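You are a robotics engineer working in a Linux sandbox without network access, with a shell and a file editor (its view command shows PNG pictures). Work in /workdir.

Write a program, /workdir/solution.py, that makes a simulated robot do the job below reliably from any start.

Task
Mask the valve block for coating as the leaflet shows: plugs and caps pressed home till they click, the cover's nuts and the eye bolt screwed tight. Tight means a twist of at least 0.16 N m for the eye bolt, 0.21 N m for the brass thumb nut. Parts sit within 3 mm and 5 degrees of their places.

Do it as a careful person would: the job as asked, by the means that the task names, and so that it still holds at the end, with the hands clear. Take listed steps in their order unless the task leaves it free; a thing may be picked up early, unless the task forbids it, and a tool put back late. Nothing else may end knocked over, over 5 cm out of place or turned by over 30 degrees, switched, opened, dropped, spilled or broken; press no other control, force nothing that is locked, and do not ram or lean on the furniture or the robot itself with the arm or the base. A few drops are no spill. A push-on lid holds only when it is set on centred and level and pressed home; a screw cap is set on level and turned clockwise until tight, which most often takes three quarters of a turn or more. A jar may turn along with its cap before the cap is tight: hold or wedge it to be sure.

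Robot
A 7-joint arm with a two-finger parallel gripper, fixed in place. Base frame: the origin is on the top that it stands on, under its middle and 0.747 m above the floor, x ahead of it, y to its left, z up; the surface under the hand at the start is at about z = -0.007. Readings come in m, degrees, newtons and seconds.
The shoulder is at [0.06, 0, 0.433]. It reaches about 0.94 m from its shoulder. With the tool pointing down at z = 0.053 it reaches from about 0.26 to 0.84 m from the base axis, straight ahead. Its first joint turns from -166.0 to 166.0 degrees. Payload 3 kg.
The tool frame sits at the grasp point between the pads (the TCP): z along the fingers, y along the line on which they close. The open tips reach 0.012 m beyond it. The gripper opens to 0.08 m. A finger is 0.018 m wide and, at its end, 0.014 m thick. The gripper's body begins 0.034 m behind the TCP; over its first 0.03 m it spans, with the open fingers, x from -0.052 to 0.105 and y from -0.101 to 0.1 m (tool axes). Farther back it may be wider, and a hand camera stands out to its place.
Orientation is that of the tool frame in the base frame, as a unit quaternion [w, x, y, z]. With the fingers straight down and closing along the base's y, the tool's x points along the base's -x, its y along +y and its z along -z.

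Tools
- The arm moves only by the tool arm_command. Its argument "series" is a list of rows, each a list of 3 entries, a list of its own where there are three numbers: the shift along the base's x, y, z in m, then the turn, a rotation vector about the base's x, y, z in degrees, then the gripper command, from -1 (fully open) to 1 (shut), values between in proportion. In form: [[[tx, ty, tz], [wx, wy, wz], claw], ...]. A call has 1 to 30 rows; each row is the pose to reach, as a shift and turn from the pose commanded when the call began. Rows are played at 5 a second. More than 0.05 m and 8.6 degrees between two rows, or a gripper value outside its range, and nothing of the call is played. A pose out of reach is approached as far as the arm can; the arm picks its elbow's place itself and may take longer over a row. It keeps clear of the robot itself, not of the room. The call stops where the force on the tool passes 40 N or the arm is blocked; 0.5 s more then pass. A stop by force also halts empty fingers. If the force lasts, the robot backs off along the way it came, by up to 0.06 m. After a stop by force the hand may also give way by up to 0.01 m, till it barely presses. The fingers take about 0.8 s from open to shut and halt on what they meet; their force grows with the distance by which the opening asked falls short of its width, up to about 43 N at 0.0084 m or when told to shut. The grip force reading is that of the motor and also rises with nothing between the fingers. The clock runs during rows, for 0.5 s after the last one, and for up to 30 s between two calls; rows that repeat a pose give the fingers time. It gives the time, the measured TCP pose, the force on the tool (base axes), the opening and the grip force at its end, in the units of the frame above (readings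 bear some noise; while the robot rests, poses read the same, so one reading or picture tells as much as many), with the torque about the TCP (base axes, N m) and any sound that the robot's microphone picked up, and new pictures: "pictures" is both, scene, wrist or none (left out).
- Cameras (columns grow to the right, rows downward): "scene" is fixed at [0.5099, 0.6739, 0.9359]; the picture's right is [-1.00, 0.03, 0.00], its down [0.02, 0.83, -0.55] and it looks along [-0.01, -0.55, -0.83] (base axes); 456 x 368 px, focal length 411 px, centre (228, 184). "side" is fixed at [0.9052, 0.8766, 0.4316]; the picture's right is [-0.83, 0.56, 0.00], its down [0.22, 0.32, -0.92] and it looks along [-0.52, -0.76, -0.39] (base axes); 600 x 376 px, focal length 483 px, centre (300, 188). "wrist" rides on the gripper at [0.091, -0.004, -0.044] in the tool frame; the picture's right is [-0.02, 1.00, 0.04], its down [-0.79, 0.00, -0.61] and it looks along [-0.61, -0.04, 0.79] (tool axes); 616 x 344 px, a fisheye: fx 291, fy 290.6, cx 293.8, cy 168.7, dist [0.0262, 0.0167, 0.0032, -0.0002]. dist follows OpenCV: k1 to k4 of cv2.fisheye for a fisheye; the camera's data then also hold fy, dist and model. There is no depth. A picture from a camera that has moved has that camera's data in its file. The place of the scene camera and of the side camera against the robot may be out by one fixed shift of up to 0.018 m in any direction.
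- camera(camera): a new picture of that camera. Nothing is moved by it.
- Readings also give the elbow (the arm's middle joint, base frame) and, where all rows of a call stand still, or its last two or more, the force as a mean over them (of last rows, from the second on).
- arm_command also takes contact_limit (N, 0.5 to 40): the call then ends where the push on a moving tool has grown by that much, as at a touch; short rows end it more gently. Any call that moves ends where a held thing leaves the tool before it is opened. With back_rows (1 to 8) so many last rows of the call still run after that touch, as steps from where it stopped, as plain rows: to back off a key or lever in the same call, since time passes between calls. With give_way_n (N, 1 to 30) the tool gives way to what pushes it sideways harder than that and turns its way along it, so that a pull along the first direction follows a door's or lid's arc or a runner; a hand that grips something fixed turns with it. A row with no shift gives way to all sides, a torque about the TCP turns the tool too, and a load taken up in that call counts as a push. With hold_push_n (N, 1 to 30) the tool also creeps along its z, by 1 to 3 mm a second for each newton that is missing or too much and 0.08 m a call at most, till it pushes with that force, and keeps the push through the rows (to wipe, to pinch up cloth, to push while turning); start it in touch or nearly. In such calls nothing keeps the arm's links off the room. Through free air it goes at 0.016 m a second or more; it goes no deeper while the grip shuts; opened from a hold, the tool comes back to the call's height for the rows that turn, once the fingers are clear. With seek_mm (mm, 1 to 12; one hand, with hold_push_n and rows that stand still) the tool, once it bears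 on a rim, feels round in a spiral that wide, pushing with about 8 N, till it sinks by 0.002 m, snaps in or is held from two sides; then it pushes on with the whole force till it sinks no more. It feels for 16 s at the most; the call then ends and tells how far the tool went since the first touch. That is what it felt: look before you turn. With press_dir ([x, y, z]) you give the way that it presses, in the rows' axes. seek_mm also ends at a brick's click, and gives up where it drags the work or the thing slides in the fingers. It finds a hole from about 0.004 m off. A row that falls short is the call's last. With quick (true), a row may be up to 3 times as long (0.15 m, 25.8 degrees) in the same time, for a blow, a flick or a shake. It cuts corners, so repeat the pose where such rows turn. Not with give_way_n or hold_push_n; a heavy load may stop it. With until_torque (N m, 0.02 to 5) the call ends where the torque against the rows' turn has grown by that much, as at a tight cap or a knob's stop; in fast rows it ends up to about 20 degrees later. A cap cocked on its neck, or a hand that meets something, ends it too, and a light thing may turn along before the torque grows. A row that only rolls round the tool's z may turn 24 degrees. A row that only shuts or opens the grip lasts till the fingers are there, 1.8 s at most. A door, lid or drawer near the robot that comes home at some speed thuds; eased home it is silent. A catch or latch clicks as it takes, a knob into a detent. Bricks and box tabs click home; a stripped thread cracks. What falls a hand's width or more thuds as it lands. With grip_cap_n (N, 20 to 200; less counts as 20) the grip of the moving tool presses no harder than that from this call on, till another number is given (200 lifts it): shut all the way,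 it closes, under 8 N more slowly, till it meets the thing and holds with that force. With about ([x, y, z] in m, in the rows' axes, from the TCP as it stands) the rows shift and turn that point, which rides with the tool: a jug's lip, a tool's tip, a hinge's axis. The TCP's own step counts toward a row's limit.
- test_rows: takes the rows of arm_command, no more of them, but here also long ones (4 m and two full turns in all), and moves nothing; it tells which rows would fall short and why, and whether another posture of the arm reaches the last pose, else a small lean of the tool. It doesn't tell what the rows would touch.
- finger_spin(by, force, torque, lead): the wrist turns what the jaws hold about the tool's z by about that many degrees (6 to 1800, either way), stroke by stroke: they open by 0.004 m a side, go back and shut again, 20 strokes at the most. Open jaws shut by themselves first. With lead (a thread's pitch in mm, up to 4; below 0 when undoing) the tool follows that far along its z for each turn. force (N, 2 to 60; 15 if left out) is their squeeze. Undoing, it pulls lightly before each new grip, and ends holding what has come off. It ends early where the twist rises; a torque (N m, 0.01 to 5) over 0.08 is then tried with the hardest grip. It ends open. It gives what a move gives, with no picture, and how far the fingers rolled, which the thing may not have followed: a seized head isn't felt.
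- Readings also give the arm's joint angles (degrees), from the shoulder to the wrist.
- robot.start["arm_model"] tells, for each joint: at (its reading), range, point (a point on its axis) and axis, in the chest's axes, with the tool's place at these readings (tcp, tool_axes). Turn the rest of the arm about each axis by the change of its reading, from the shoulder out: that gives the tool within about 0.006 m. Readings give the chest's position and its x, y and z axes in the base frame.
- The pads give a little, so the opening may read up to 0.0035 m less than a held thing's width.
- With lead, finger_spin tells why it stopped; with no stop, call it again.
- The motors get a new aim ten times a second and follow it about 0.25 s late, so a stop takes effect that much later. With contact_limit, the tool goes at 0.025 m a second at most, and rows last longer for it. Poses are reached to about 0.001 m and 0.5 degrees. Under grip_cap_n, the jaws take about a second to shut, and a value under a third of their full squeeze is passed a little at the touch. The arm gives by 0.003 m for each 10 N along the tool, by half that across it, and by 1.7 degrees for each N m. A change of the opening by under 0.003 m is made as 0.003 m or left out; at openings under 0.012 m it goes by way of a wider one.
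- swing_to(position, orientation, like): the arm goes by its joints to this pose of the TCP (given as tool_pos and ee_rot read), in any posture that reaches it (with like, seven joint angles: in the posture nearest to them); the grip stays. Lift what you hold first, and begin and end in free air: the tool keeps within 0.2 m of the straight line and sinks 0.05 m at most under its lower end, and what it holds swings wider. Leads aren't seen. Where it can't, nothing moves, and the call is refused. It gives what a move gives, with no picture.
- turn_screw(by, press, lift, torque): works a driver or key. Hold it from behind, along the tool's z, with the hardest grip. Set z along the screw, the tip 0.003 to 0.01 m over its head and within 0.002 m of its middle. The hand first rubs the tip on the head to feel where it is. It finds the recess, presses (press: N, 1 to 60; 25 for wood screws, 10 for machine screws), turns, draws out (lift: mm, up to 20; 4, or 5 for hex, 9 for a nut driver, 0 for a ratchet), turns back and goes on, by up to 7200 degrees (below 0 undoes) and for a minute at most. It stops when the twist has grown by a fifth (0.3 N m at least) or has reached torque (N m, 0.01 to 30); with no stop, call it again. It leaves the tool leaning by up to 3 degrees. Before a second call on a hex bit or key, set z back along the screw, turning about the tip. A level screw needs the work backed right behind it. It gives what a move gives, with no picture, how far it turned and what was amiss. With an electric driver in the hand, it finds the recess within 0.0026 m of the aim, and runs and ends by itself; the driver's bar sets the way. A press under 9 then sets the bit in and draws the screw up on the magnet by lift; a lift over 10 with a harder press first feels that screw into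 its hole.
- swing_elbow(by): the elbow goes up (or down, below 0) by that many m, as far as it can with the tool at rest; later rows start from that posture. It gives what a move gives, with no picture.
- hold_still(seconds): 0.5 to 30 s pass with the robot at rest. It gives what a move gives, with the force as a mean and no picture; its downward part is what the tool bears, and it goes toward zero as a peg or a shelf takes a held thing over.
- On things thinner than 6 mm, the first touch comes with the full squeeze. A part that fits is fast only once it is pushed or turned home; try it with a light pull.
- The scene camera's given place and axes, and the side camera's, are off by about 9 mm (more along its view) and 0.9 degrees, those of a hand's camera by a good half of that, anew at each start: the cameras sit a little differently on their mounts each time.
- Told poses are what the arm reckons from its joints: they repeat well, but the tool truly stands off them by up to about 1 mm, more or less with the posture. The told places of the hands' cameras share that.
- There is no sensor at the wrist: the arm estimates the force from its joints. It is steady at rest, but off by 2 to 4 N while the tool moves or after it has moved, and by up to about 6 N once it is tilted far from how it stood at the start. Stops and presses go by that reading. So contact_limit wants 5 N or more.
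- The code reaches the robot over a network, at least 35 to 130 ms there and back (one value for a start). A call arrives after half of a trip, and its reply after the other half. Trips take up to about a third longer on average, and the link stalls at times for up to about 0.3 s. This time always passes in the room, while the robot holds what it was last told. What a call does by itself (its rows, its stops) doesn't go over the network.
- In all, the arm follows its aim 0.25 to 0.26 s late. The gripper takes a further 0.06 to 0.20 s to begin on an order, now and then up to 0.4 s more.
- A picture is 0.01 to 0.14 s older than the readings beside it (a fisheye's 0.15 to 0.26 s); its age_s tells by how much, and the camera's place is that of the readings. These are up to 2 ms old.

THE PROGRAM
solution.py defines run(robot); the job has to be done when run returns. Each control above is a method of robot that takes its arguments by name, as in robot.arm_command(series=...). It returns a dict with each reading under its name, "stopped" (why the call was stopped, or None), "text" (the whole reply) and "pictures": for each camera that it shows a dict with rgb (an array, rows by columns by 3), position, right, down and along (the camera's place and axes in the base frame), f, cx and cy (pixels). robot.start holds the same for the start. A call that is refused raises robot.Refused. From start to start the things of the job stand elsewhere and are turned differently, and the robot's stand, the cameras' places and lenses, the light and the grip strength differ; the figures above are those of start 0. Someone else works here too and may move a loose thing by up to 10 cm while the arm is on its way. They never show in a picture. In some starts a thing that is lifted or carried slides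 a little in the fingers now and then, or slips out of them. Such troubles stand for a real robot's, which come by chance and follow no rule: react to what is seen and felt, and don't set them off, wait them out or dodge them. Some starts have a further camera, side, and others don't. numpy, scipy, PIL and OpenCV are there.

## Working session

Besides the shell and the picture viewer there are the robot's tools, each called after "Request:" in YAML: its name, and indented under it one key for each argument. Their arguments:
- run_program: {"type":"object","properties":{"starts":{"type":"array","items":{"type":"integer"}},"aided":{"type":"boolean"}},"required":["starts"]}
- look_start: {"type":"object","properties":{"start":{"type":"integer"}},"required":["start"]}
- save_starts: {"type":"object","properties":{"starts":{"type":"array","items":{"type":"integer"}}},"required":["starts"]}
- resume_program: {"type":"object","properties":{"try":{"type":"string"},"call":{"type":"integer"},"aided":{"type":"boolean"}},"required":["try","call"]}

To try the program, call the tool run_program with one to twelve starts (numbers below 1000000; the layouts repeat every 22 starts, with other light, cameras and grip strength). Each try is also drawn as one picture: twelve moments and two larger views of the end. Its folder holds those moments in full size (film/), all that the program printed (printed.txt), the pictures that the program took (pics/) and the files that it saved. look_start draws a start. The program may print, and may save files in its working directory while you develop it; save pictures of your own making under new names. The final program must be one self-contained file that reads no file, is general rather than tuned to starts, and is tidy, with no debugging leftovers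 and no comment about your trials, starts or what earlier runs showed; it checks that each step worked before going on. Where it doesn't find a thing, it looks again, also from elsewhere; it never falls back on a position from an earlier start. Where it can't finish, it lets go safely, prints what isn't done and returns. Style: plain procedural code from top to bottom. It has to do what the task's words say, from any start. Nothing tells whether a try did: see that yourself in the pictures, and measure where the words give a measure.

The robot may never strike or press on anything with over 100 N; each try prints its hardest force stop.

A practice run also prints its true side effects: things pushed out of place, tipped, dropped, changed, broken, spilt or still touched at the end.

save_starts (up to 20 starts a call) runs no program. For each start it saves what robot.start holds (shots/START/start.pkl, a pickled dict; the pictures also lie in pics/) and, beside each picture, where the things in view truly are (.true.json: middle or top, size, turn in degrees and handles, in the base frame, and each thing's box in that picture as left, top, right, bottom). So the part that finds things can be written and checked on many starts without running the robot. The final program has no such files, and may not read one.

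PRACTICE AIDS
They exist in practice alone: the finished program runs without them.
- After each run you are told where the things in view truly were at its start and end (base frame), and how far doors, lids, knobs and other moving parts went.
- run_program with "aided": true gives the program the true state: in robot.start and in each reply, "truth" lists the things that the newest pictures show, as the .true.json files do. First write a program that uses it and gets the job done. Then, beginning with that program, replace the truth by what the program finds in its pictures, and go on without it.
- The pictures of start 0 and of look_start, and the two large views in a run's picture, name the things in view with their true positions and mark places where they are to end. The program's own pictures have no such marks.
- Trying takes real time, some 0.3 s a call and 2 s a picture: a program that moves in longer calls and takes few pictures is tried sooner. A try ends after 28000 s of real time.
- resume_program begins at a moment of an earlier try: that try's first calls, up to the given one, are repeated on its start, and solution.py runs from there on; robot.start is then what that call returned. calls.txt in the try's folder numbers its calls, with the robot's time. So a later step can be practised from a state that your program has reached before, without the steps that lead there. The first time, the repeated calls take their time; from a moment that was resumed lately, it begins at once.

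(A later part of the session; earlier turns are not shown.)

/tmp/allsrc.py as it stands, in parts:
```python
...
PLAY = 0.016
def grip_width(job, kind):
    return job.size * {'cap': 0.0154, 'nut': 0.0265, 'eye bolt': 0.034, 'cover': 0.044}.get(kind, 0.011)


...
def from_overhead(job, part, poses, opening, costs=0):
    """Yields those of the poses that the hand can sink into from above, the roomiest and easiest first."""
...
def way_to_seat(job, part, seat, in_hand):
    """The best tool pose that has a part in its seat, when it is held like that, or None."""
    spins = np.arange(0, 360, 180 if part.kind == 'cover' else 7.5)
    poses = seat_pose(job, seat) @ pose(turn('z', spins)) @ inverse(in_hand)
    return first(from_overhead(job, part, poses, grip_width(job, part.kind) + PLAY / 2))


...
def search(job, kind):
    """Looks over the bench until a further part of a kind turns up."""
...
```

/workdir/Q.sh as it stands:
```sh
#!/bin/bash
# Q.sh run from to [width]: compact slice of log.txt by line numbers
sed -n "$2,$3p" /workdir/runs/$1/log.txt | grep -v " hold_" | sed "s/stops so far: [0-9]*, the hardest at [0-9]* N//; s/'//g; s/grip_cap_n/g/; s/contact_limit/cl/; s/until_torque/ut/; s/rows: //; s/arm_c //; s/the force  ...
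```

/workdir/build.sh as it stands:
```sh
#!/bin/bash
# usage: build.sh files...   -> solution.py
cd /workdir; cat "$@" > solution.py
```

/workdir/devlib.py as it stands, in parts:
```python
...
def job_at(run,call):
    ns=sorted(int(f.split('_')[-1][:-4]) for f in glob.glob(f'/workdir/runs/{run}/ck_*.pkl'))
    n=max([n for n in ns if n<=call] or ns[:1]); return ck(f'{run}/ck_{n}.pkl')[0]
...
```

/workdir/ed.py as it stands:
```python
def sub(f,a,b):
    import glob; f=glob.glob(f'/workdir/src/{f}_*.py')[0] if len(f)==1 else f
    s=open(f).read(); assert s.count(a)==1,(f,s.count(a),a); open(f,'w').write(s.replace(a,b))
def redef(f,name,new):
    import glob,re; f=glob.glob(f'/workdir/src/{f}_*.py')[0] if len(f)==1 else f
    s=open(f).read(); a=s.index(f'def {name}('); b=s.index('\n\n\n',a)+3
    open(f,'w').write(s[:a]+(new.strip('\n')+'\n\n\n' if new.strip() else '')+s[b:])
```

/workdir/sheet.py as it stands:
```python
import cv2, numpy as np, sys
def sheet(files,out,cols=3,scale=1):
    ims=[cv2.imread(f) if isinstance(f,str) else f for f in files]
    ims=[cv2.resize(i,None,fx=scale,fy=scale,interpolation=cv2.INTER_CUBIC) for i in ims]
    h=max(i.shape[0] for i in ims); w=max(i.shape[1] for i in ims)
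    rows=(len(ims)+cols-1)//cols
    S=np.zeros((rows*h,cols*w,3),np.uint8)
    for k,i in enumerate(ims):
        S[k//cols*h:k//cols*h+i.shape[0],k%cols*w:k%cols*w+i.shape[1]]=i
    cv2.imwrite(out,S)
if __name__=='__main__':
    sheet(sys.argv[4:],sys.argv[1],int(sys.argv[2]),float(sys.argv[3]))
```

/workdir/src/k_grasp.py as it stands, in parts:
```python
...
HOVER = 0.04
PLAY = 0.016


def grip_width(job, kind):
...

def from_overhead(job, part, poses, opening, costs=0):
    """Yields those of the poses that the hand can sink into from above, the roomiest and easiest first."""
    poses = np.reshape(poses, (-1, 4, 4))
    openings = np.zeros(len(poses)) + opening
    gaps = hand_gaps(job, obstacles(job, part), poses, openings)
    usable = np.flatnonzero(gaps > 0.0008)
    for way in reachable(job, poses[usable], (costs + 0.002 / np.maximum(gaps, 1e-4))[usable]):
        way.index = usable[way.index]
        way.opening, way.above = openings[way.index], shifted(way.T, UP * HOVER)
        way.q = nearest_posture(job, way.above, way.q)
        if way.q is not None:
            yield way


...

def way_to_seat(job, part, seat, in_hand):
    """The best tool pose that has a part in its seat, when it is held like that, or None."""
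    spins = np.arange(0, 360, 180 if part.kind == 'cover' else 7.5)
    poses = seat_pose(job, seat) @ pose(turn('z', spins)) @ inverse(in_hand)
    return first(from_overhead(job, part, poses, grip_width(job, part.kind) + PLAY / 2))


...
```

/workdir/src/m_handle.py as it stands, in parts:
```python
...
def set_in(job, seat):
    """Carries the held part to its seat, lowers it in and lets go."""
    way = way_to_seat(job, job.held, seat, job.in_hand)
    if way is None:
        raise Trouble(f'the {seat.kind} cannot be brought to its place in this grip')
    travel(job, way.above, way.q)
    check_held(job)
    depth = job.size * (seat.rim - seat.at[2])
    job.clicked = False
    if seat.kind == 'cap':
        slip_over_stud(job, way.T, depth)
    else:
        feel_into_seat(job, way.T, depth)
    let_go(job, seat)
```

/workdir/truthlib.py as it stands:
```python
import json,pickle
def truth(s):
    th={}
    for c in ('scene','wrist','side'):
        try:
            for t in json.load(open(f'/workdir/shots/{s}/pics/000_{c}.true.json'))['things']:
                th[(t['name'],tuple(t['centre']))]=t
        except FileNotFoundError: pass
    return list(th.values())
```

```bash
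cd /workdir && cat > t27.py <<'E'
import re,glob,sys
from devlib import job_at
for d in sorted(sum((glob.glob(f'runs/{r}_start*') for r in sys.argv[1:]),[])):
    out=[]; w=15.4*job_at(d[5:],0).size
    for l in open(d+'/log.txt'):
        m=re.search(r"'rows': \(1, \[0, 0, 0\].* o ([\d.]+) ([\d.]+)",l)
        if m: out.append(f'{w-float(m[1])*1000:.1f}/{m[2]}')
        if 'cap_slide' in l: out.append('S'+l.split()[2])
        if '===== cap' in l: out.append('\n    ')
        if 'TROUBLE' in l and out and 'cover' not in l: out.append('T')
        if '===== cover' in l: break
    print(d[5:],*out)
E
python t27.py 044 046
```

```text
044_start110 
     0.7/1.1 1.0/1.5 1.2/2.1 S-0.5 S1.5 
     T 0.8/1.5 1.0/2.1 S0.0 S3.0 
     1.9/3.7 1.0/2.2 S-1.0 S1.5 
     0.7/2.6 S0.0 S1.5
044_start116 
     0.8/1.3 1.2/1.5 2.3/4.1 0.8/1.0 2.0/3.6 S-0.5 S3.5 T 0.8/1.9 S0.5 S1.0 
     0.5/1.5 0.8/2.4 S-2.0 S3.5 T 0.8/1.9 S1.0 S0.5 
     2.3/3.5 3.1/5.9 1.2/2.3 S1.0 S2.0 
     2.3/3.6 2.3/4.5 3.1/6.1 2.3/3.9 0.8/1.2 1.2/1.8 S0.0 S4.0
044_start118 
     1.1/2.5 S0.0 S0.5 
     1.1/1.3 2.7/4.5 2.7/5.1 1.1/1.7 S0.0 S0.0 
     0.7/2.0 S0.0 S0.5 
     0.7/1.3 1.5/1.9 S0.0 S0.0
044_start119 
     1.7/3.8 0.9/1.4 1.1/2.8 S-0.5 S2.0 
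     1.7/3.7 0.9/1.8 S-0.5 S0.5 
     T T 2.1/4.1 2.1/3.7 1.3/2.0 S-0.5 S2.0 
     0.9/1.5 2.1/4.1 1.3/1.9 S0.5 S0.5
044_start120 
     0.3/2.1 S-0.5 S0.5 
     0.6/1.3 0.6/2.1 S0.0 S1.0 
     0.6/1.3 0.9/2.0 S0.0 S1.0 
     0.3/3.0 S-1.0 S0.0
044_start121 
     1.1/2.0 S0.5 S0.5 
     0.9/1.6 S0.5 S3.0 
     0.9/1.9 S0.0 S0.5 
     0.9/1.3 1.3/2.3 S0.5 S0.0
046_start112 
     1.1/1.6 S0.0 S0.0 
     2.1/3.7 1.1/2.3 S3.0 S0.5 
     T T 0.8/2.2 S-1.5 S-0.5 
     0.5/2.6 S-0.5 S0.0
046_start113 
     T T 1.0/2.3 S0.5 S1.0 
     0.7/1.5 1.0/2.5 S-0.5 S2.0 
     1.7/4.1 1.0/2.4 S0.5 S1.5 
     1.0/2.1 S1.0 S1.0
046_start114 
     0.8/1.5 1.1/1.5 1.9/5.1 2.0/5.0 1.9/4.2 S-0.5 S1.5 
     T 0.4/2.1 S0.0 S1.0 
     2.0/4.2 2.0/4.2 1.3/2.6 S0.5 S0.5 
     0.8/1.2 1.1/1.8 S0.0 S0.5
046_start120 
     0.6/1.2 0.9/1.5 0.9/1.6 S0.5 S1.5 
     0.3/2.2 S-1.5 S0.0 
     0.6/1.5 0.9/2.0 S-1.0 S0.0 
     0.3/2.3 S-0.5 S1.0
046_start122 
     2.3/4.8 0.9/1.1 1.3/2.3 S1.0 S0.0 
     T 2.5/4.6 1.1/2.1 S0.0 S2.0 
     1.1/2.4 S0.0 S3.0 
     T 1.1/1.8 S0.0 S2.0
046_start126
```

```bash
cd /workdir && bash Q.sh 046_start113 128 168 130;  bash Q.sh 046_start120 780 790 150
```

```text
# block_by_holes 8 [.15 .02] -.0
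# checkpoint 157
# ===== blue 157 247.6 01:32
158 250.4 swing {q: [-65 29 -5 147 -2 24 -8] dq: 2 err: .7} [.1711 -.3325 .0685] F [.9 -.1 1.6] M -.15 o .0 .0 
# likeliest 1 blue .97 tilt 102 [.139 -.274 .001]
161 254.8 swing {q: [-69 29 -1 151 25 20 -96] dq: 1 err: .6} [.1614 -.306 .0622] F [1.8 1.4 2.8] M .08 o .0 .0 
162 257.6 swing {q: [-73 29 2 154 54 17 -186] dq: 0 err: .4} [.1415 -.277 .0578] F [.7 .3 2.6] M -.14 o .0 .1 
# likeliest 2 blue .88 tilt 102 [.139 -.273 .001]
# way_to_shift
165 261.4 {g: 200 (2 [0 0 0] .0 .29)} [.1415 -.277 .0577] F [.6 .2 2.5] M -.13 o .028 .0 
166 263.9 swing {q: [-95 34 10 161 -9 -8 -127] dq: 1 err: .7} [.1336 -.2804 .0451] F [1.6 1.1 1.3] M -.03 o .028 .0 
# refit .96 [1.2 2.1 1. ]
169 267.5 {cl: 10 (9 [1.3 2.0 -40.0] 1.0 .29)} [.1347 -.2786 .0058] F [1.4 2.3 3.9] M .03 o .028 .1 
170 268.9 {g: 20 (2 [0 0 0] .0 1.0)} [.1343 -.2789 .0058] F [1.0 1.8 5.0] M -.05 o .0192 19.2 
171 270.3 {(4 [.0 .0 40.0] .0 1.0)} [.134 -.2788 .0451] F [1.3 .3 -.8] M -.06 o .0192 19.3 
172 272.3 swing {q: [-82 33 4 156 -15 2 -153] dq: 3 err: .7} [.1616 -.3022 .046] F [.3 1.3 1.8] M -.2 o .0189 18.7 
173 275.1 {cl: 7 (11 [.0 .0 -40.0] .0 1.0)} [.161 -.3017 .0064] F [1.0 1.4 3.4] M -.01 o .0189 19.0 
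174 276.5 {g: 200 (2 [0 0 0] .0 .3)} [.1609 -.3017 .0064] F [1.1 1.3 3.4] M -.01 o .028 .1 
175 277.9 {(4 [.0 .0 40.0] .0 .3)} [.1608 -.3013 .0458] F [.5 .8 1.3] M -.07 o .028 .1 
176 280.6 swing {q: [-78 32 4 149 -14 15 -76] dq: 1 err: .5} [.175 -.3285 .052] F [.2 3.0 2.8] M -.17 o .028 .1 
177 283.2 swing {q: [-75 31 5 142 -13 28 2] dq: 1 err: .4} [.1935 -.3521 .0687] F [.6 -.3 .9] M -.24 o .028 .0 
# likeliest 1 blue .97 tilt 102 [.162 -.295 .001]
180 287.5 swing {q: [-77 30 5 147 -7 24 -85] dq: 1 err: .3} [.1809 -.3238 .0621] F [.7 1.2 2.9] M -.1 o .028 .1 
181 290.4 swing {q: [-78 30 5 152 -1 19 -172] dq: 2 err: .7} [.1661 -.2957 .0575] F [-.1 .2 1.6] M -.16 o .028 .1 
# likeliest 2 blue .85 tilt 102 [.161 -.294 .001]
184 292.9 {g: 200 (2 [0 0 0] .0 .31)} [.1661 -.2958 .0575] F [-.1 .2 1.6] M -.15 o .028 .1 
185 295.9 swing {q: [-77 33 2 140 6 44 -85] dq: 0 err: .5} [.1556 -.3036 .0644] F [-1.0 1.5 2.3] M -.28 o .028 .0 
186 298.8 swing {q: [-76 36 -2 128 12 69 3] dq: 1 err: .5} [.1612 -.3109 .096] F [-1.6 2.7 3.2] M -.33 o .028 .1 
187 299.8 swing {q: [-75 44 -2 125 13 64 2] dq: 2 err: .9} [.1616 -.3102 .0457] F [-1.1 2.8 4.6] M -.02 o .028 .0 
# refit .97 [ .2 -.3  .2]
190 303.4 {cl: 10 (9 [.3 -.3 -40.0] .2 .31)} [.1613 -.3107 .0068] F [-2.3 4.8 4.8] M -.08 o .028 .1 
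191 305.2 {g: 20 (2 [0 0 0] .0 1.0)} [.1614 -.3108 .0068] F [-1.9 4.3 3.5] M -.09 o .0112 18.5 
192 306.6 {(4 [.0 .0 40.0] .0 1.0)} [.1613 -.3107 .0462] F [-2.7 2.9 2.3] M -.43 o .0112 19.2 
# TROUBLE in set_in the blue cannot be brought to its place in this grip
193 308.3 {(5 [.0 .0 56.3] .0 1.0)} [.1618 -.3109 .1029] F [-1.8 2.0 4.0] M -.56 o .0112 18.8 
859 1421.9 swing {q: [1 37 -4 154 -13 46 -5] dq: 0 err: .3} [.1975 -.0405 .0575] F [1.4 -2.5 -.3] M -.13 o .0351 .0
REFUSED swing_to {} it found no way there; nothing moved
860 1423.0 swing {q: [1 37 -4 157 -14 41 5] dq: 0 err: .4} [.1804 -.0382 .0547] F [1.7 -1.6 .4] M .06 o .0351 .0
REFUSED swing_to {} it found no way there; nothing moved
861 1423.8 {cl: 15 (2 [-17.4 3.0 -1.1] 8.7 .14)} [.1756 -.0379 .0547] F [2.0 -2.1 -.9] M -.02 o .0351 .1 out of reach approached as far as the arm can
# refit .87 [ .3 -.5  0. ]
864 1427.3 {cl: 10 (9 [.3 -.5 -40.0] .0 .14)} [.1762 -.0383 .0147] F [.5 -2.4 -.2] M .11 o .0351 .1
# TROUBLE in pick a move ended short: the hand is held back
865 1429.5 {(8 [.0 .0 85.9] .0 .14)} [.176 -.0381 .1001] F [1.3 -2.4 -.4] M -.06 o .0351 .1
866 1431.7 swing {q: [25 25 10 125 32 62 31] dq: 0 err: .6} [.383 .3371 .1934] F [1.5 -2.0 .3] M .04 o .0351 .1
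867 1432.7 swing {q: [22 33 8 119 30 60 27] dq: 1 err: .7} [.4379 .3057 .1481] F [1.5 -.6 -.4] M .08 o .0351 .1
```

```bash
cd /workdir && cat > e_.py <<'E'
from ed import *
sub('k','def from_overhead(job, part, poses, opening, costs=0):','def from_overhead(job, part, poses, opening, costs=0, least=LEAST_GAP):')
sub('k','np.flatnonzero(gaps > 0.0008)','np.flatnonzero(gaps > least)')
sub('k','PLAY = 0.016\n','PLAY = 0.016\nLEAST_GAP = 0.0008\n')
sub('k','def way_to_seat(job, part, seat, in_hand):','def way_to_seat(job, part, seat, in_hand, least=LEAST_GAP):')
sub('k','grip_width(job, part.kind) + PLAY / 2))','grip_width(job, part.kind) + PLAY / 2, 0, least))')
sub('m','way_to_seat(job, job.held, seat, job.in_hand)','way_to_seat(job, job.held, seat, job.in_hand, -LEAST_GAP)')
E
python e_.py; cat t14.py; grep -h "left the tool" runs/04[2-6]*/log.txt | grep -v TROUBLE | sed "s/stops so far.*N//; s/'//g" | cut -c1-140
```

```text
from devlib import *
rng=np.random.default_rng(int(sys.argv[1])); mode=sys.argv[2]
import collections; res=collections.defaultdict(list)
for it in range(int(sys.argv[3])):
    run=rng.choice(['040_start101','040_start102','040_start103'])
    j=ck(rng.choice(glob.glob(f'runs/{run}/ck_*'))[5:])[0]; kind=j.seats[0].kind
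    if kind=='cover' and rng.random()<.7: kind=rng.choice(['nut','eye bolt'])
    part=candidates(j,kind)[0]; part.kind=kind; seat=[s for s in j.seats if s.kind==kind][0]
    sol=obstacles(j,part)
    while 1:
        at=to_base(j.block,rng.uniform(-1,1,3)*[.2,.12,0]); fl=floor_under(j,at)
        if (mode=='on')!=(fl>j.bench+.03): continue
        T=resting_pose(j,kind,at[0],at[1],rng.uniform(0,360),KINDS[kind].tilts[0],fl); P=to_base(T,np.vstack(shape(j,kind)))+UP*.001
        g=min(box_distance(s,P).min() for s in sol)
        if g>0 and (mode=='on' or box_distance(block_body(j),P).min()<.006): break
    part.T,part.at=T,middle_of(j,kind,T); t=time.time()
    w=way_to_fit(j,part,seat); t1=time.time()-t; w2=w or way_to_shift(j,part)
    res[kind].append(('F' if w else 'S' if w2 else '-')+f'{t1:.0f}/{time.time()-t:.0f}')
    if not w2: print(run,kind,(to_local(j.block,part.at)*1000).round(),round(bearing(j.block[:3,:3].T@T[:3,2])))
for k in res: print(mode,k,*res[k])
228 383.0 arm_c {grip_cap_n: 20, rows: (2, [0, 0, 0], 0.0, 1.0)} [0.3192, 0.4884, 0.0074] F [-1.2, 0.4, -0.2] M -0.13 o 0.01 19.8 stopped in
550 925.4 arm_c {rows: (6, [0.0, 0.0, -11.0], 0.0, 0.66)} [0.3731, 0.3814, 0.0716] F [-0.4, -1.3, 2.4] M -0.03 o 0.0136 35.0  stopped in row
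1568 2450.3 arm_c {until_torque: 0.35, rows: (4, [-0.0, -0.0, -0.3], 80.0, 1.0)} [0.5669, 0.1698, 0.0687] F [0.8, 0.1, 0.0] M -0.47 o 0.0083
1572 2455.9 arm_c {until_torque: 0.35, rows: (5, [-0.0, -0.0, -0.3], 99.5, 1.0)} [0.566, 0.1699, 0.0672] F [-2.1, 0.6, 1.7] M -0.12 o 0.0083
1576 2462.3 arm_c {until_torque: 0.35, rows: (5, [-0.0, -0.0, -0.4], 101.7, 1.0)} [0.5656, 0.1699, 0.0678] F [-0.9, -1.3, 2.4] M -0.04 o 0.0
1580 2468.4 arm_c {until_torque: 0.35, rows: (5, [-0.0, -0.0, -0.3], 95.3, 1.0)} [0.5665, 0.1698, 0.0675] F [0.9, -1.3, 1.1] M -0.05 o 0.007
1588 2480.9 arm_c {until_torque: 0.35, rows: (4, [-0.0, -0.0, -0.3], 80.0, 1.0)} [0.5664, 0.1699, 0.0682] F [-0.1, 0.7, 0.6] M -0.05 o 0.007
1592 2487.6 arm_c {until_torque: 0.35, rows: (5, [-0.0, -0.0, -0.3], 100.1, 1.0)} [0.5668, 0.17, 0.0675] F [-1.6, -0.2, 0.9] M -0.18 o 0.007
1596 2493.6 arm_c {until_torque: 0.35, rows: (5, [-0.0, -0.0, -0.4], 110.1, 1.0)} [0.5665, 0.1698, 0.0673] F [-0.4, 0.0, -1.3] M -0.04 o 0.0
1600 2500.1 arm_c {until_torque: 0.35, rows: (5, [-0.0, -0.0, -0.4], 100.9, 1.0)} [0.5659, 0.1698, 0.068] F [-1.0, -1.5, -0.8] M 0.01 o 0.00
1604 2505.8 arm_c {until_torque: 0.35, rows: (4, [-0.0, -0.0, -0.3], 91.5, 1.0)} [0.5663, 0.1699, 0.0679] F [-0.2, -0.4, 0.1] M 0.04 o 0.007
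1608 2511.9 arm_c {until_torque: 0.35, rows: (4, [-0.0, -0.0, -0.3], 80.0, 1.0)} [0.5666, 0.1698, 0.0682] F [2.0, 0.6, 2.8] M -0.18 o 0.0087
1612 2517.9 arm_c {until_torque: 0.35, rows: (5, [-0.0, -0.0, -0.3], 100.2, 1.0)} [0.5663, 0.1701, 0.0675] F [-0.9, -0.4, 1.3] M 0.05 o 0.00
1616 2523.5 arm_c {until_torque: 0.35, rows: (4, [-0.0, -0.0, -0.3], 91.0, 1.0)} [0.5662, 0.1698, 0.068] F [-1.2, 2.5, 0.2] M -0.07 o 0.0075
1624 2535.5 arm_c {until_torque: 0.35, rows: (4, [-0.0, -0.0, -0.3], 80.0, 1.0)} [0.5658, 0.1699, 0.0678] F [-1.7, -0.6, 1.0] M -0.04 o 0.00
1628 2541.9 arm_c {until_torque: 0.35, rows: (5, [-0.0, -0.0, -0.3], 100.0, 1.0)} [0.5665, 0.1702, 0.0685] F [-0.8, -1.2, -0.1] M -0.04 o 0.
1632 2547.8 arm_c {until_torque: 0.35, rows: (5, [-0.0, -0.0, -0.4], 114.9, 1.0)} [0.5661, 0.17, 0.0669] F [1.8, 0.3, 2.5] M -0.15 o 0.0075 
1193 1995.8 arm_c {until_torque: 0.35, rows: (2, [-0.0, -0.0, -0.1], 38.4, 1.0)} [0.3958, 0.0664, 0.0695] F [-1.4, 2.0, -1.1] M -0.04 o 0.0 
1210 2027.9 arm_c {until_torque: 0.35, rows: (3, [-0.0, -0.0, -0.2], 47.9, 1.0)} [0.4028, 0.0533, 0.0683] F [-3.2, -2.5, -1.3] M -0.17 o 0.0
552 866.3 arm_c {grip_cap_n: 200, rows: (2, [0, 0, 0], 0.0, 0.67)} [0.4699, -0.1864, 0.0133] F [0.5, 1.0, 0.7] M 0.28 o 0.0129 3.8 stopped i
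1024 1673.6 arm_c {until_torque: 0.35, rows: (4, [-0.0, -0.0, -0.3], 90.0, 1.0)} [0.3512, 0.3898, 0.0705] F [0.9, 2.1, 0.4] M 0.19 o 0.0071 
1028 1680.0 arm_c {until_torque: 0.35, rows: (5, [-0.0, -0.0, -0.4], 106.5, 1.0)} [0.3509, 0.3905, 0.0706] F [0.5, 2.1, -0.5] M 0.21 o 0.007
1032 1686.0 arm_c {until_torque: 0.35, rows: (4, [-0.0, -0.0, -0.3], 89.9, 1.0)} [0.3508, 0.3903, 0.071] F [0.4, 1.3, 0.6] M 0.07 o 0.0071 1
1036 1691.9 arm_c {until_torque: 0.35, rows: (4, [-0.0, -0.0, -0.3], 90.1, 1.0)} [0.351, 0.39, 0.0707] F [0.2, 1.3, 0.7] M 0.06 o 0.0071 18.
1040 1697.8 arm_c {until_torque: 0.35, rows: (4, [-0.0, -0.0, -0.3], 90.0, 1.0)} [0.3509, 0.3905, 0.0703] F [-0.9, 0.8, 1.2] M 0.03 o 0.0071
1044 1704.2 arm_c {until_torque: 0.35, rows: (4, [-0.0, -0.0, -0.3], 89.9, 1.0)} [0.3509, 0.3907, 0.0706] F [-2.1, 1.1, 0.8] M 0.27 o 0.0071
1048 1710.6 arm_c {until_torque: 0.35, rows: (4, [-0.0, -0.0, -0.3], 80.0, 1.0)} [0.3507, 0.3907, 0.0707] F [-0.9, 3.4, 0.5] M -0.01 o 0.007
1052 1717.2 arm_c {until_torque: 0.35, rows: (5, [-0.0, -0.0, -0.4], 112.0, 1.0)} [0.3506, 0.3909, 0.0707] F [-0.1, 1.4, 0.3] M -0.13 o 0.00
1064 1736.2 arm_c {until_torque: 0.35, rows: (5, [-0.0, -0.0, -0.3], 100.0, 1.0)} [0.3509, 0.3898, 0.0697] F [-0.3, 2.3, 1.4] M 0.01 o 0.007
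1068 1742.9 arm_c {until_torque: 0.35, rows: (4, [-0.0, -0.0, -0.3], 91.3, 1.0)} [0.351, 0.3899, 0.0707] F [1.4, 1.7, 0.4] M 0.12 o 0.0071 1
1076 1755.8 arm_c {until_torque: 0.35, rows: (4, [-0.0, -0.0, -0.3], 90.0, 1.0)} [0.3508, 0.3905, 0.0706] F [1.0, 1.9, 2.0] M 0.04 o 0.0071 
1080 1761.7 arm_c {until_torque: 0.35, rows: (5, [-0.0, -0.0, -0.3], 96.0, 1.0)} [0.3508, 0.3909, 0.0702] F [-2.8, 3.0, 0.0] M 0.18 o 0.0071
1092 1780.7 arm_c {until_torque: 0.35, rows: (5, [-0.0, -0.0, -0.3], 100.0, 1.0)} [0.3506, 0.3904, 0.0701] F [-0.4, 0.3, 1.7] M 0.15 o 0.007
1096 1787.0 arm_c {until_torque: 0.35, rows: (4, [-0.0, -0.0, -0.3], 91.3, 1.0)} [0.3507, 0.3899, 0.0699] F [-0.5, 1.8, 2.0] M 0.06 o 0.0071
1104 1799.0 arm_c {until_torque: 0.35, rows: (5, [-0.0, -0.0, -0.3], 100.0, 1.0)} [0.3509, 0.3901, 0.0704] F [-0.4, 3.7, 1.4] M -0.02 o 0.00
1108 1805.0 arm_c {until_torque: 0.35, rows: (4, [-0.0, -0.0, -0.3], 90.3, 1.0)} [0.351, 0.3903, 0.0701] F [-0.3, 2.4, 1.4] M -0.11 o 0.0071
1112 1810.8 arm_c {until_torque: 0.35, rows: (4, [-0.0, -0.0, -0.3], 89.9, 1.0)} [0.3507, 0.3902, 0.0705] F [-0.1, 1.7, 1.9] M 0.03 o 0.0071
1116 1816.8 arm_c {until_torque: 0.35, rows: (4, [-0.0, -0.0, -0.3], 89.6, 1.0)} [0.3507, 0.3902, 0.0705] F [0.1, 1.1, 0.8] M -0.23 o 0.0074
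320 516.0 swing {q: [-1, 38, 10, 133, -34, 12, -157], dq: 35, err: 72.5} [0.5289, 0.1191, 0.0635] F [1.9, -1.5, 1.1] M 0.09 o 0.0 9.1 stoppe
433 697.6 swing {q: [50, 23, -6, 145, -80, 50, -86], dq: 83, err: 80.5} [0.4115, 0.1888, 0.1392] F [3.2, -2.5, 0.5] M -0.05 o 0.0136 1.6 sto
672 1050.9 arm_c {contact_limit: 7, rows: (11, [0.0, 0.0, -40.0], 0.0, 0.66)} [0.5622, 0.0503, 0.0045] F [0.7, -0.8, 2.0] M -0.04 o 0.0136 1
859 1310.5 arm_c {grip_cap_n: 200, rows: (2, [0, 0, 0], 0.0, 0.67)} [0.6303, 0.0219, 0.009] F [0.9, -0.9, 1.5] M -0.08 o 0.0136 2.4  stopped
1031 1555.4 arm_c {rows: (1, [0, 0, 0], 0.0, 0.66)} [0.1818, 0.3298, 0.0091] F [1.4, -0.3, 1.7] M 0.05 o 0.0136 2.6  stopped in row 1: the h
1562 2299.2 arm_c {rows: (4, [0.0, 0.0, 40.0], 0.0, 0.66)} [0.5007, 0.2734, 0.0716] F [0.5, -1.6, 0.3] M -0.07 o 0.0136 1.2  stopped in row 
1619 2379.0 arm_c {rows: (4, [0.0, 0.0, 40.0], 0.0, 0.66)} [0.5008, 0.2735, 0.0757] F [1.6, -1.1, 1.4] M -0.42 o 0.0136 1.2  stopped in row 
612 952.8 arm_c {grip_cap_n: 20, rows: (2, [0, 0, 0], 0.0, 0.71)} [0.8119, 0.3297, 0.0089] F [2.4, 1.4, 0.3] M 0.02 o 0.0126 3.6 stopped in 
903 1303.0 swing {q: [-6, 34, -4, 165, -7, -19, -185], dq: 6, err: 66.8} [0.3459, -0.0411, 0.0519] F [-0.1, 0.8, -0.3] M 0.05 o 0.0 22.0  st
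1140 1739.0 swing {q: [-25, 47, -3, 105, 22, 67, -12], dq: 71, err: 109.5} [0.5132, -0.1817, 0.0755] F [1.2, 2.2, 0.6] M 0.27 o 0.0152 0.1  
1277 1971.5 arm_c {until_torque: 0.35, rows: (8, [0.0, 0.0, -0.6], 169.7, 1.0)} [0.4767, 0.0254, 0.0705] F [0.1, -0.1, 0.3] M 0.31 o 0.01 18
1281 1978.7 arm_c {until_torque: 0.35, rows: (5, [0.0, 0.0, -0.3], 93.3, 1.0)} [0.4799, 0.0263, 0.072] F [0.5, 1.3, -0.2] M 0.11 o 0.0 24.4 
306 488.9 swing {q: [15, 43, -2, 113, 18, 69, -79], dq: 3, err: 6.3} [0.4747, 0.1458, 0.0884] F [1.2, -0.6, 3.2] M 0.14 o 0.0 32.3 stopped: 
654 1032.2 arm_c {grip_cap_n: 200, rows: (2, [0, 0, 0], 0.0, 0.67)} [0.5566, 0.0526, 0.0108] F [1.6, -1.3, 2.2] M 0.3 o 0.0132 2.2 stopped i
410 629.8 arm_c {grip_cap_n: 20, rows: (2, [0, 0, 0], 0.0, 0.71)} [0.4944, 0.0216, 0.0125] F [0.1, 1.4, 0.3] M -0.18 o 0.012 3.3 stopped in 
499 768.6 arm_c {grip_cap_n: 20, rows: (2, [0, 0, 0], 0.0, 0.71)} [0.4956, 0.0206, 0.0127] F [-0.4, 0.7, -0.5] M 0.17 o 0.0124 3.8 stopped i
577 879.0 arm_c {grip_cap_n: 20, rows: (2, [0, 0, 0], 0.0, 0.71)} [0.4018, 0.0761, 0.0127] F [0.3, -0.8, 0.7] M 0.04 o 0.0086 27.6 stopped i
605 920.0 arm_c {rows: (4, [0.0, 0.0, 40.0], 0.0, 0.71)} [0.5491, -0.0776, 0.0156] F [1.4, 2.0, -0.9] M -0.36 o 0.0126 4.8 stopped in row 1:
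630 957.9 arm_c {grip_cap_n: 20, rows: (2, [0, 0, 0], 0.0, 0.71)} [0.4407, 0.0717, 0.0118] F [0.1, 0.6, -0.1] M -0.1 o 0.0124 4.0 stopped in
388 635.1 swing {q: [74, 38, 0, 136, -2, 6, 15], dq: 5, err: 31.9} [0.1856, 0.4535, 0.0505] F [-0.3, -1.3, 0.0] M 0.07 o 0.0106 0.1 stopped:
612 993.6 arm_c {grip_cap_n: 20, rows: (2, [0, 0, 0], 0.0, 0.72)} [0.1587, 0.4493, 0.0118] F [-1.2, -1.9, 3.6] M 0.01 o 0.0098 14.2 stopped 
673 1089.3 arm_c {grip_cap_n: 20, rows: (2, [0, 0, 0], 0.0, 0.72)} [0.8435, 0.1809, 0.0122] F [-0.7, -1.3, 2.4] M 0.03 o 0.012 2.6 stopped i
694 1122.9 arm_c {grip_cap_n: 200, rows: (2, [0, 0, 0], 0.0, 0.67)} [0.2006, 0.4046, 0.0163] F [-1.2, -0.5, 3.1] M 0.03 o 0.0134 1.9 stopped
981 1654.5 arm_c {hold_push_n: 8, seek_mm: 4, press_dir: [0, 0, -1], rows: (5, [0, 0, 0], 0.0, 1.0)} [0.4049, 0.2429, 0.0585] F [0.5, -2.6, 
727 1154.0 arm_c {grip_cap_n: 200, rows: (2, [0, 0, 0], 0.0, 0.64)} [0.4398, -0.4381, 0.0111] F [-1.5, 1.4, 1.1] M 0.06 o 0.0141 0.4 stopped
424 699.1 arm_c {rows: (4, [0.0, 0.0, 40.0], 0.0, 1.0)} [0.2678, -0.1057, 0.0312] F [2.3, 2.8, -0.4] M -0.21 o 0.0028 0.1  stopped in row 3:
612 1014.4 arm_c {grip_cap_n: 20, rows: (2, [0, 0, 0], 0.0, 0.68)} [0.3403, 0.1809, 0.0075] F [0.4, 0.9, 1.6] M -0.02 o 0.014 4.2  stopped i
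613 1015.4 arm_c {rows: (4, [0.0, 0.0, 40.0], 0.0, 0.68)} [0.3405, 0.1808, 0.0322] F [0.5, 0.2, -1.0] M -0.27 o 0.0129 0.5  stopped in row 3
719 1179.4 arm_c {grip_cap_n: 20, rows: (2, [0, 0, 0], 0.0, 0.68)} [0.4783, -0.4409, 0.0073] F [-0.3, 1.2, 5.7] M -0.08 o 0.0143 6.0  stoppe
751 1233.6 arm_c {rows: (7, [0.0, 0.0, -13.0], 0.0, 0.62)} [0.3161, -0.1072, 0.0666] F [1.2, 1.6, 1.3] M 0.09 o 0.015 0.9  stopped in row 7:
907 1473.3 arm_c {grip_cap_n: 200, rows: (2, [0, 0, 0], 0.0, 0.62)} [0.3433, 0.1828, 0.0111] F [1.5, 1.8, 0.6] M -0.05 o 0.0154 2.7  stopped
269 447.7 arm_c {grip_cap_n: 20, rows: (2, [0, 0, 0], 0.0, 1.0)} [0.5825, -0.0772, 0.0083] F [-0.2, 0.3, -1.4] M 0.03 o 0.0104 15.3  stopped
495 829.4 arm_c {grip_cap_n: 20, rows: (2, [0, 0, 0], 0.0, 0.71)} [0.4623, -0.0452, 0.0117] F [-0.2, 1.4, 0.2] M 0.02 o 0.0122 3.8  stopped 
568 934.5 swing {q: [0, 31, -4, 151, 62, 45, -6], dq: 12, err: 142.1} [0.3205, 0.0491, 0.0642] F [-0.4, -1.6, 0.2] M 0.07 o 0.0115 0.2  stop
716 1192.1 arm_c {grip_cap_n: 20, rows: (2, [0, 0, 0], 0.0, 0.71)} [0.7153, -0.127, 0.0084] F [-1.7, 1.4, -1.2] M 0.07 o 0.0124 4.7  stopped
734 1220.5 arm_c {grip_cap_n: 20, rows: (2, [0, 0, 0], 0.0, 0.71)} [0.6611, -0.0643, 0.0117] F [1.3, -0.6, -0.3] M -0.03 o 0.0092 24.5  stop
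799 1316.1 arm_c {grip_cap_n: 20, rows: (2, [0, 0, 0], 0.0, 0.71)} [0.3097, 0.0286, 0.0111] F [-2.8, 0.3, -2.1] M 0.12 o 0.0122 3.7  stopped
271 429.0 swing {q: [42, 39, 1, 133, -5, 8, -146], dq: 46, err: 12.0} [0.4108, 0.3361, 0.0511] F [-0.8, 0.3, -0.6] M 0.14 o 0.0 12.3  stoppe
500 785.1 swing {q: [46, 45, 4, 105, 4, 72, 7], dq: 0, err: 0.9} [0.3447, 0.3779, 0.0952] F [-0.6, -1.1, -1.1] M 0.22 o 0.011 0.0  stopped: 
693 1080.8 swing {q: [48, 43, 5, 117, 33, 41, -105], dq: 29, err: 41.0} [0.3234, 0.4369, 0.059] F [1.0, -0.3, -0.8] M 0.12 o 0.0115 0.1  sto
```

```bash
cd /workdir && sed -i "s/run=rng.choice(.*/run=rng.choice(['046_start112','046_start113','046_start120','044_start110','044_start118','044_start119'])/; s/    part=candidates(j,kind)\[0\]; part.kind=kind;/    j.failed_postures=[]\n    if not candidates(j,kind): continue\n    part=candidates(j,kind)[0]; part.kind=kind;/; s/+f'{t1:.0f}\/{time.time()-t:.0f}')/)/" t14.py && export OMP_NUM_THREADS=1 OPENBLAS_NUM_THREADS=1; timeout 560 python t14.py 1 on 70 > /tmp/a0 2>&1 & timeout 560 python t14.py 2 off 70 > /tmp/a1 2>&1; wait; cat /tmp/a0 /tmp/a1
```

```text
on cover S
on nut F F S F F F F F F
on green F S S S S S S S S S
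on blue S S S S S S S S S
on cap S S F S S F S F F S S S S F S S F S F S F S F S S
on red F F F F S S S F F F S
on eye bolt S S S S S
off blue S S S S S S S S S S S S S S S S
off nut S F F F S S S F F
off red S S S S S S S S S S S
off cover F F
off green S S S S S S S S S S S
off cap S S S S S S S S S S S S S S S S
off eye bolt S S S S S
```

```bash
cd /workdir && ./build.sh src/*.py dev_tail.py && python -m pyflakes solution.py | head
```

```text
python3.13: No module named pyflakes
```

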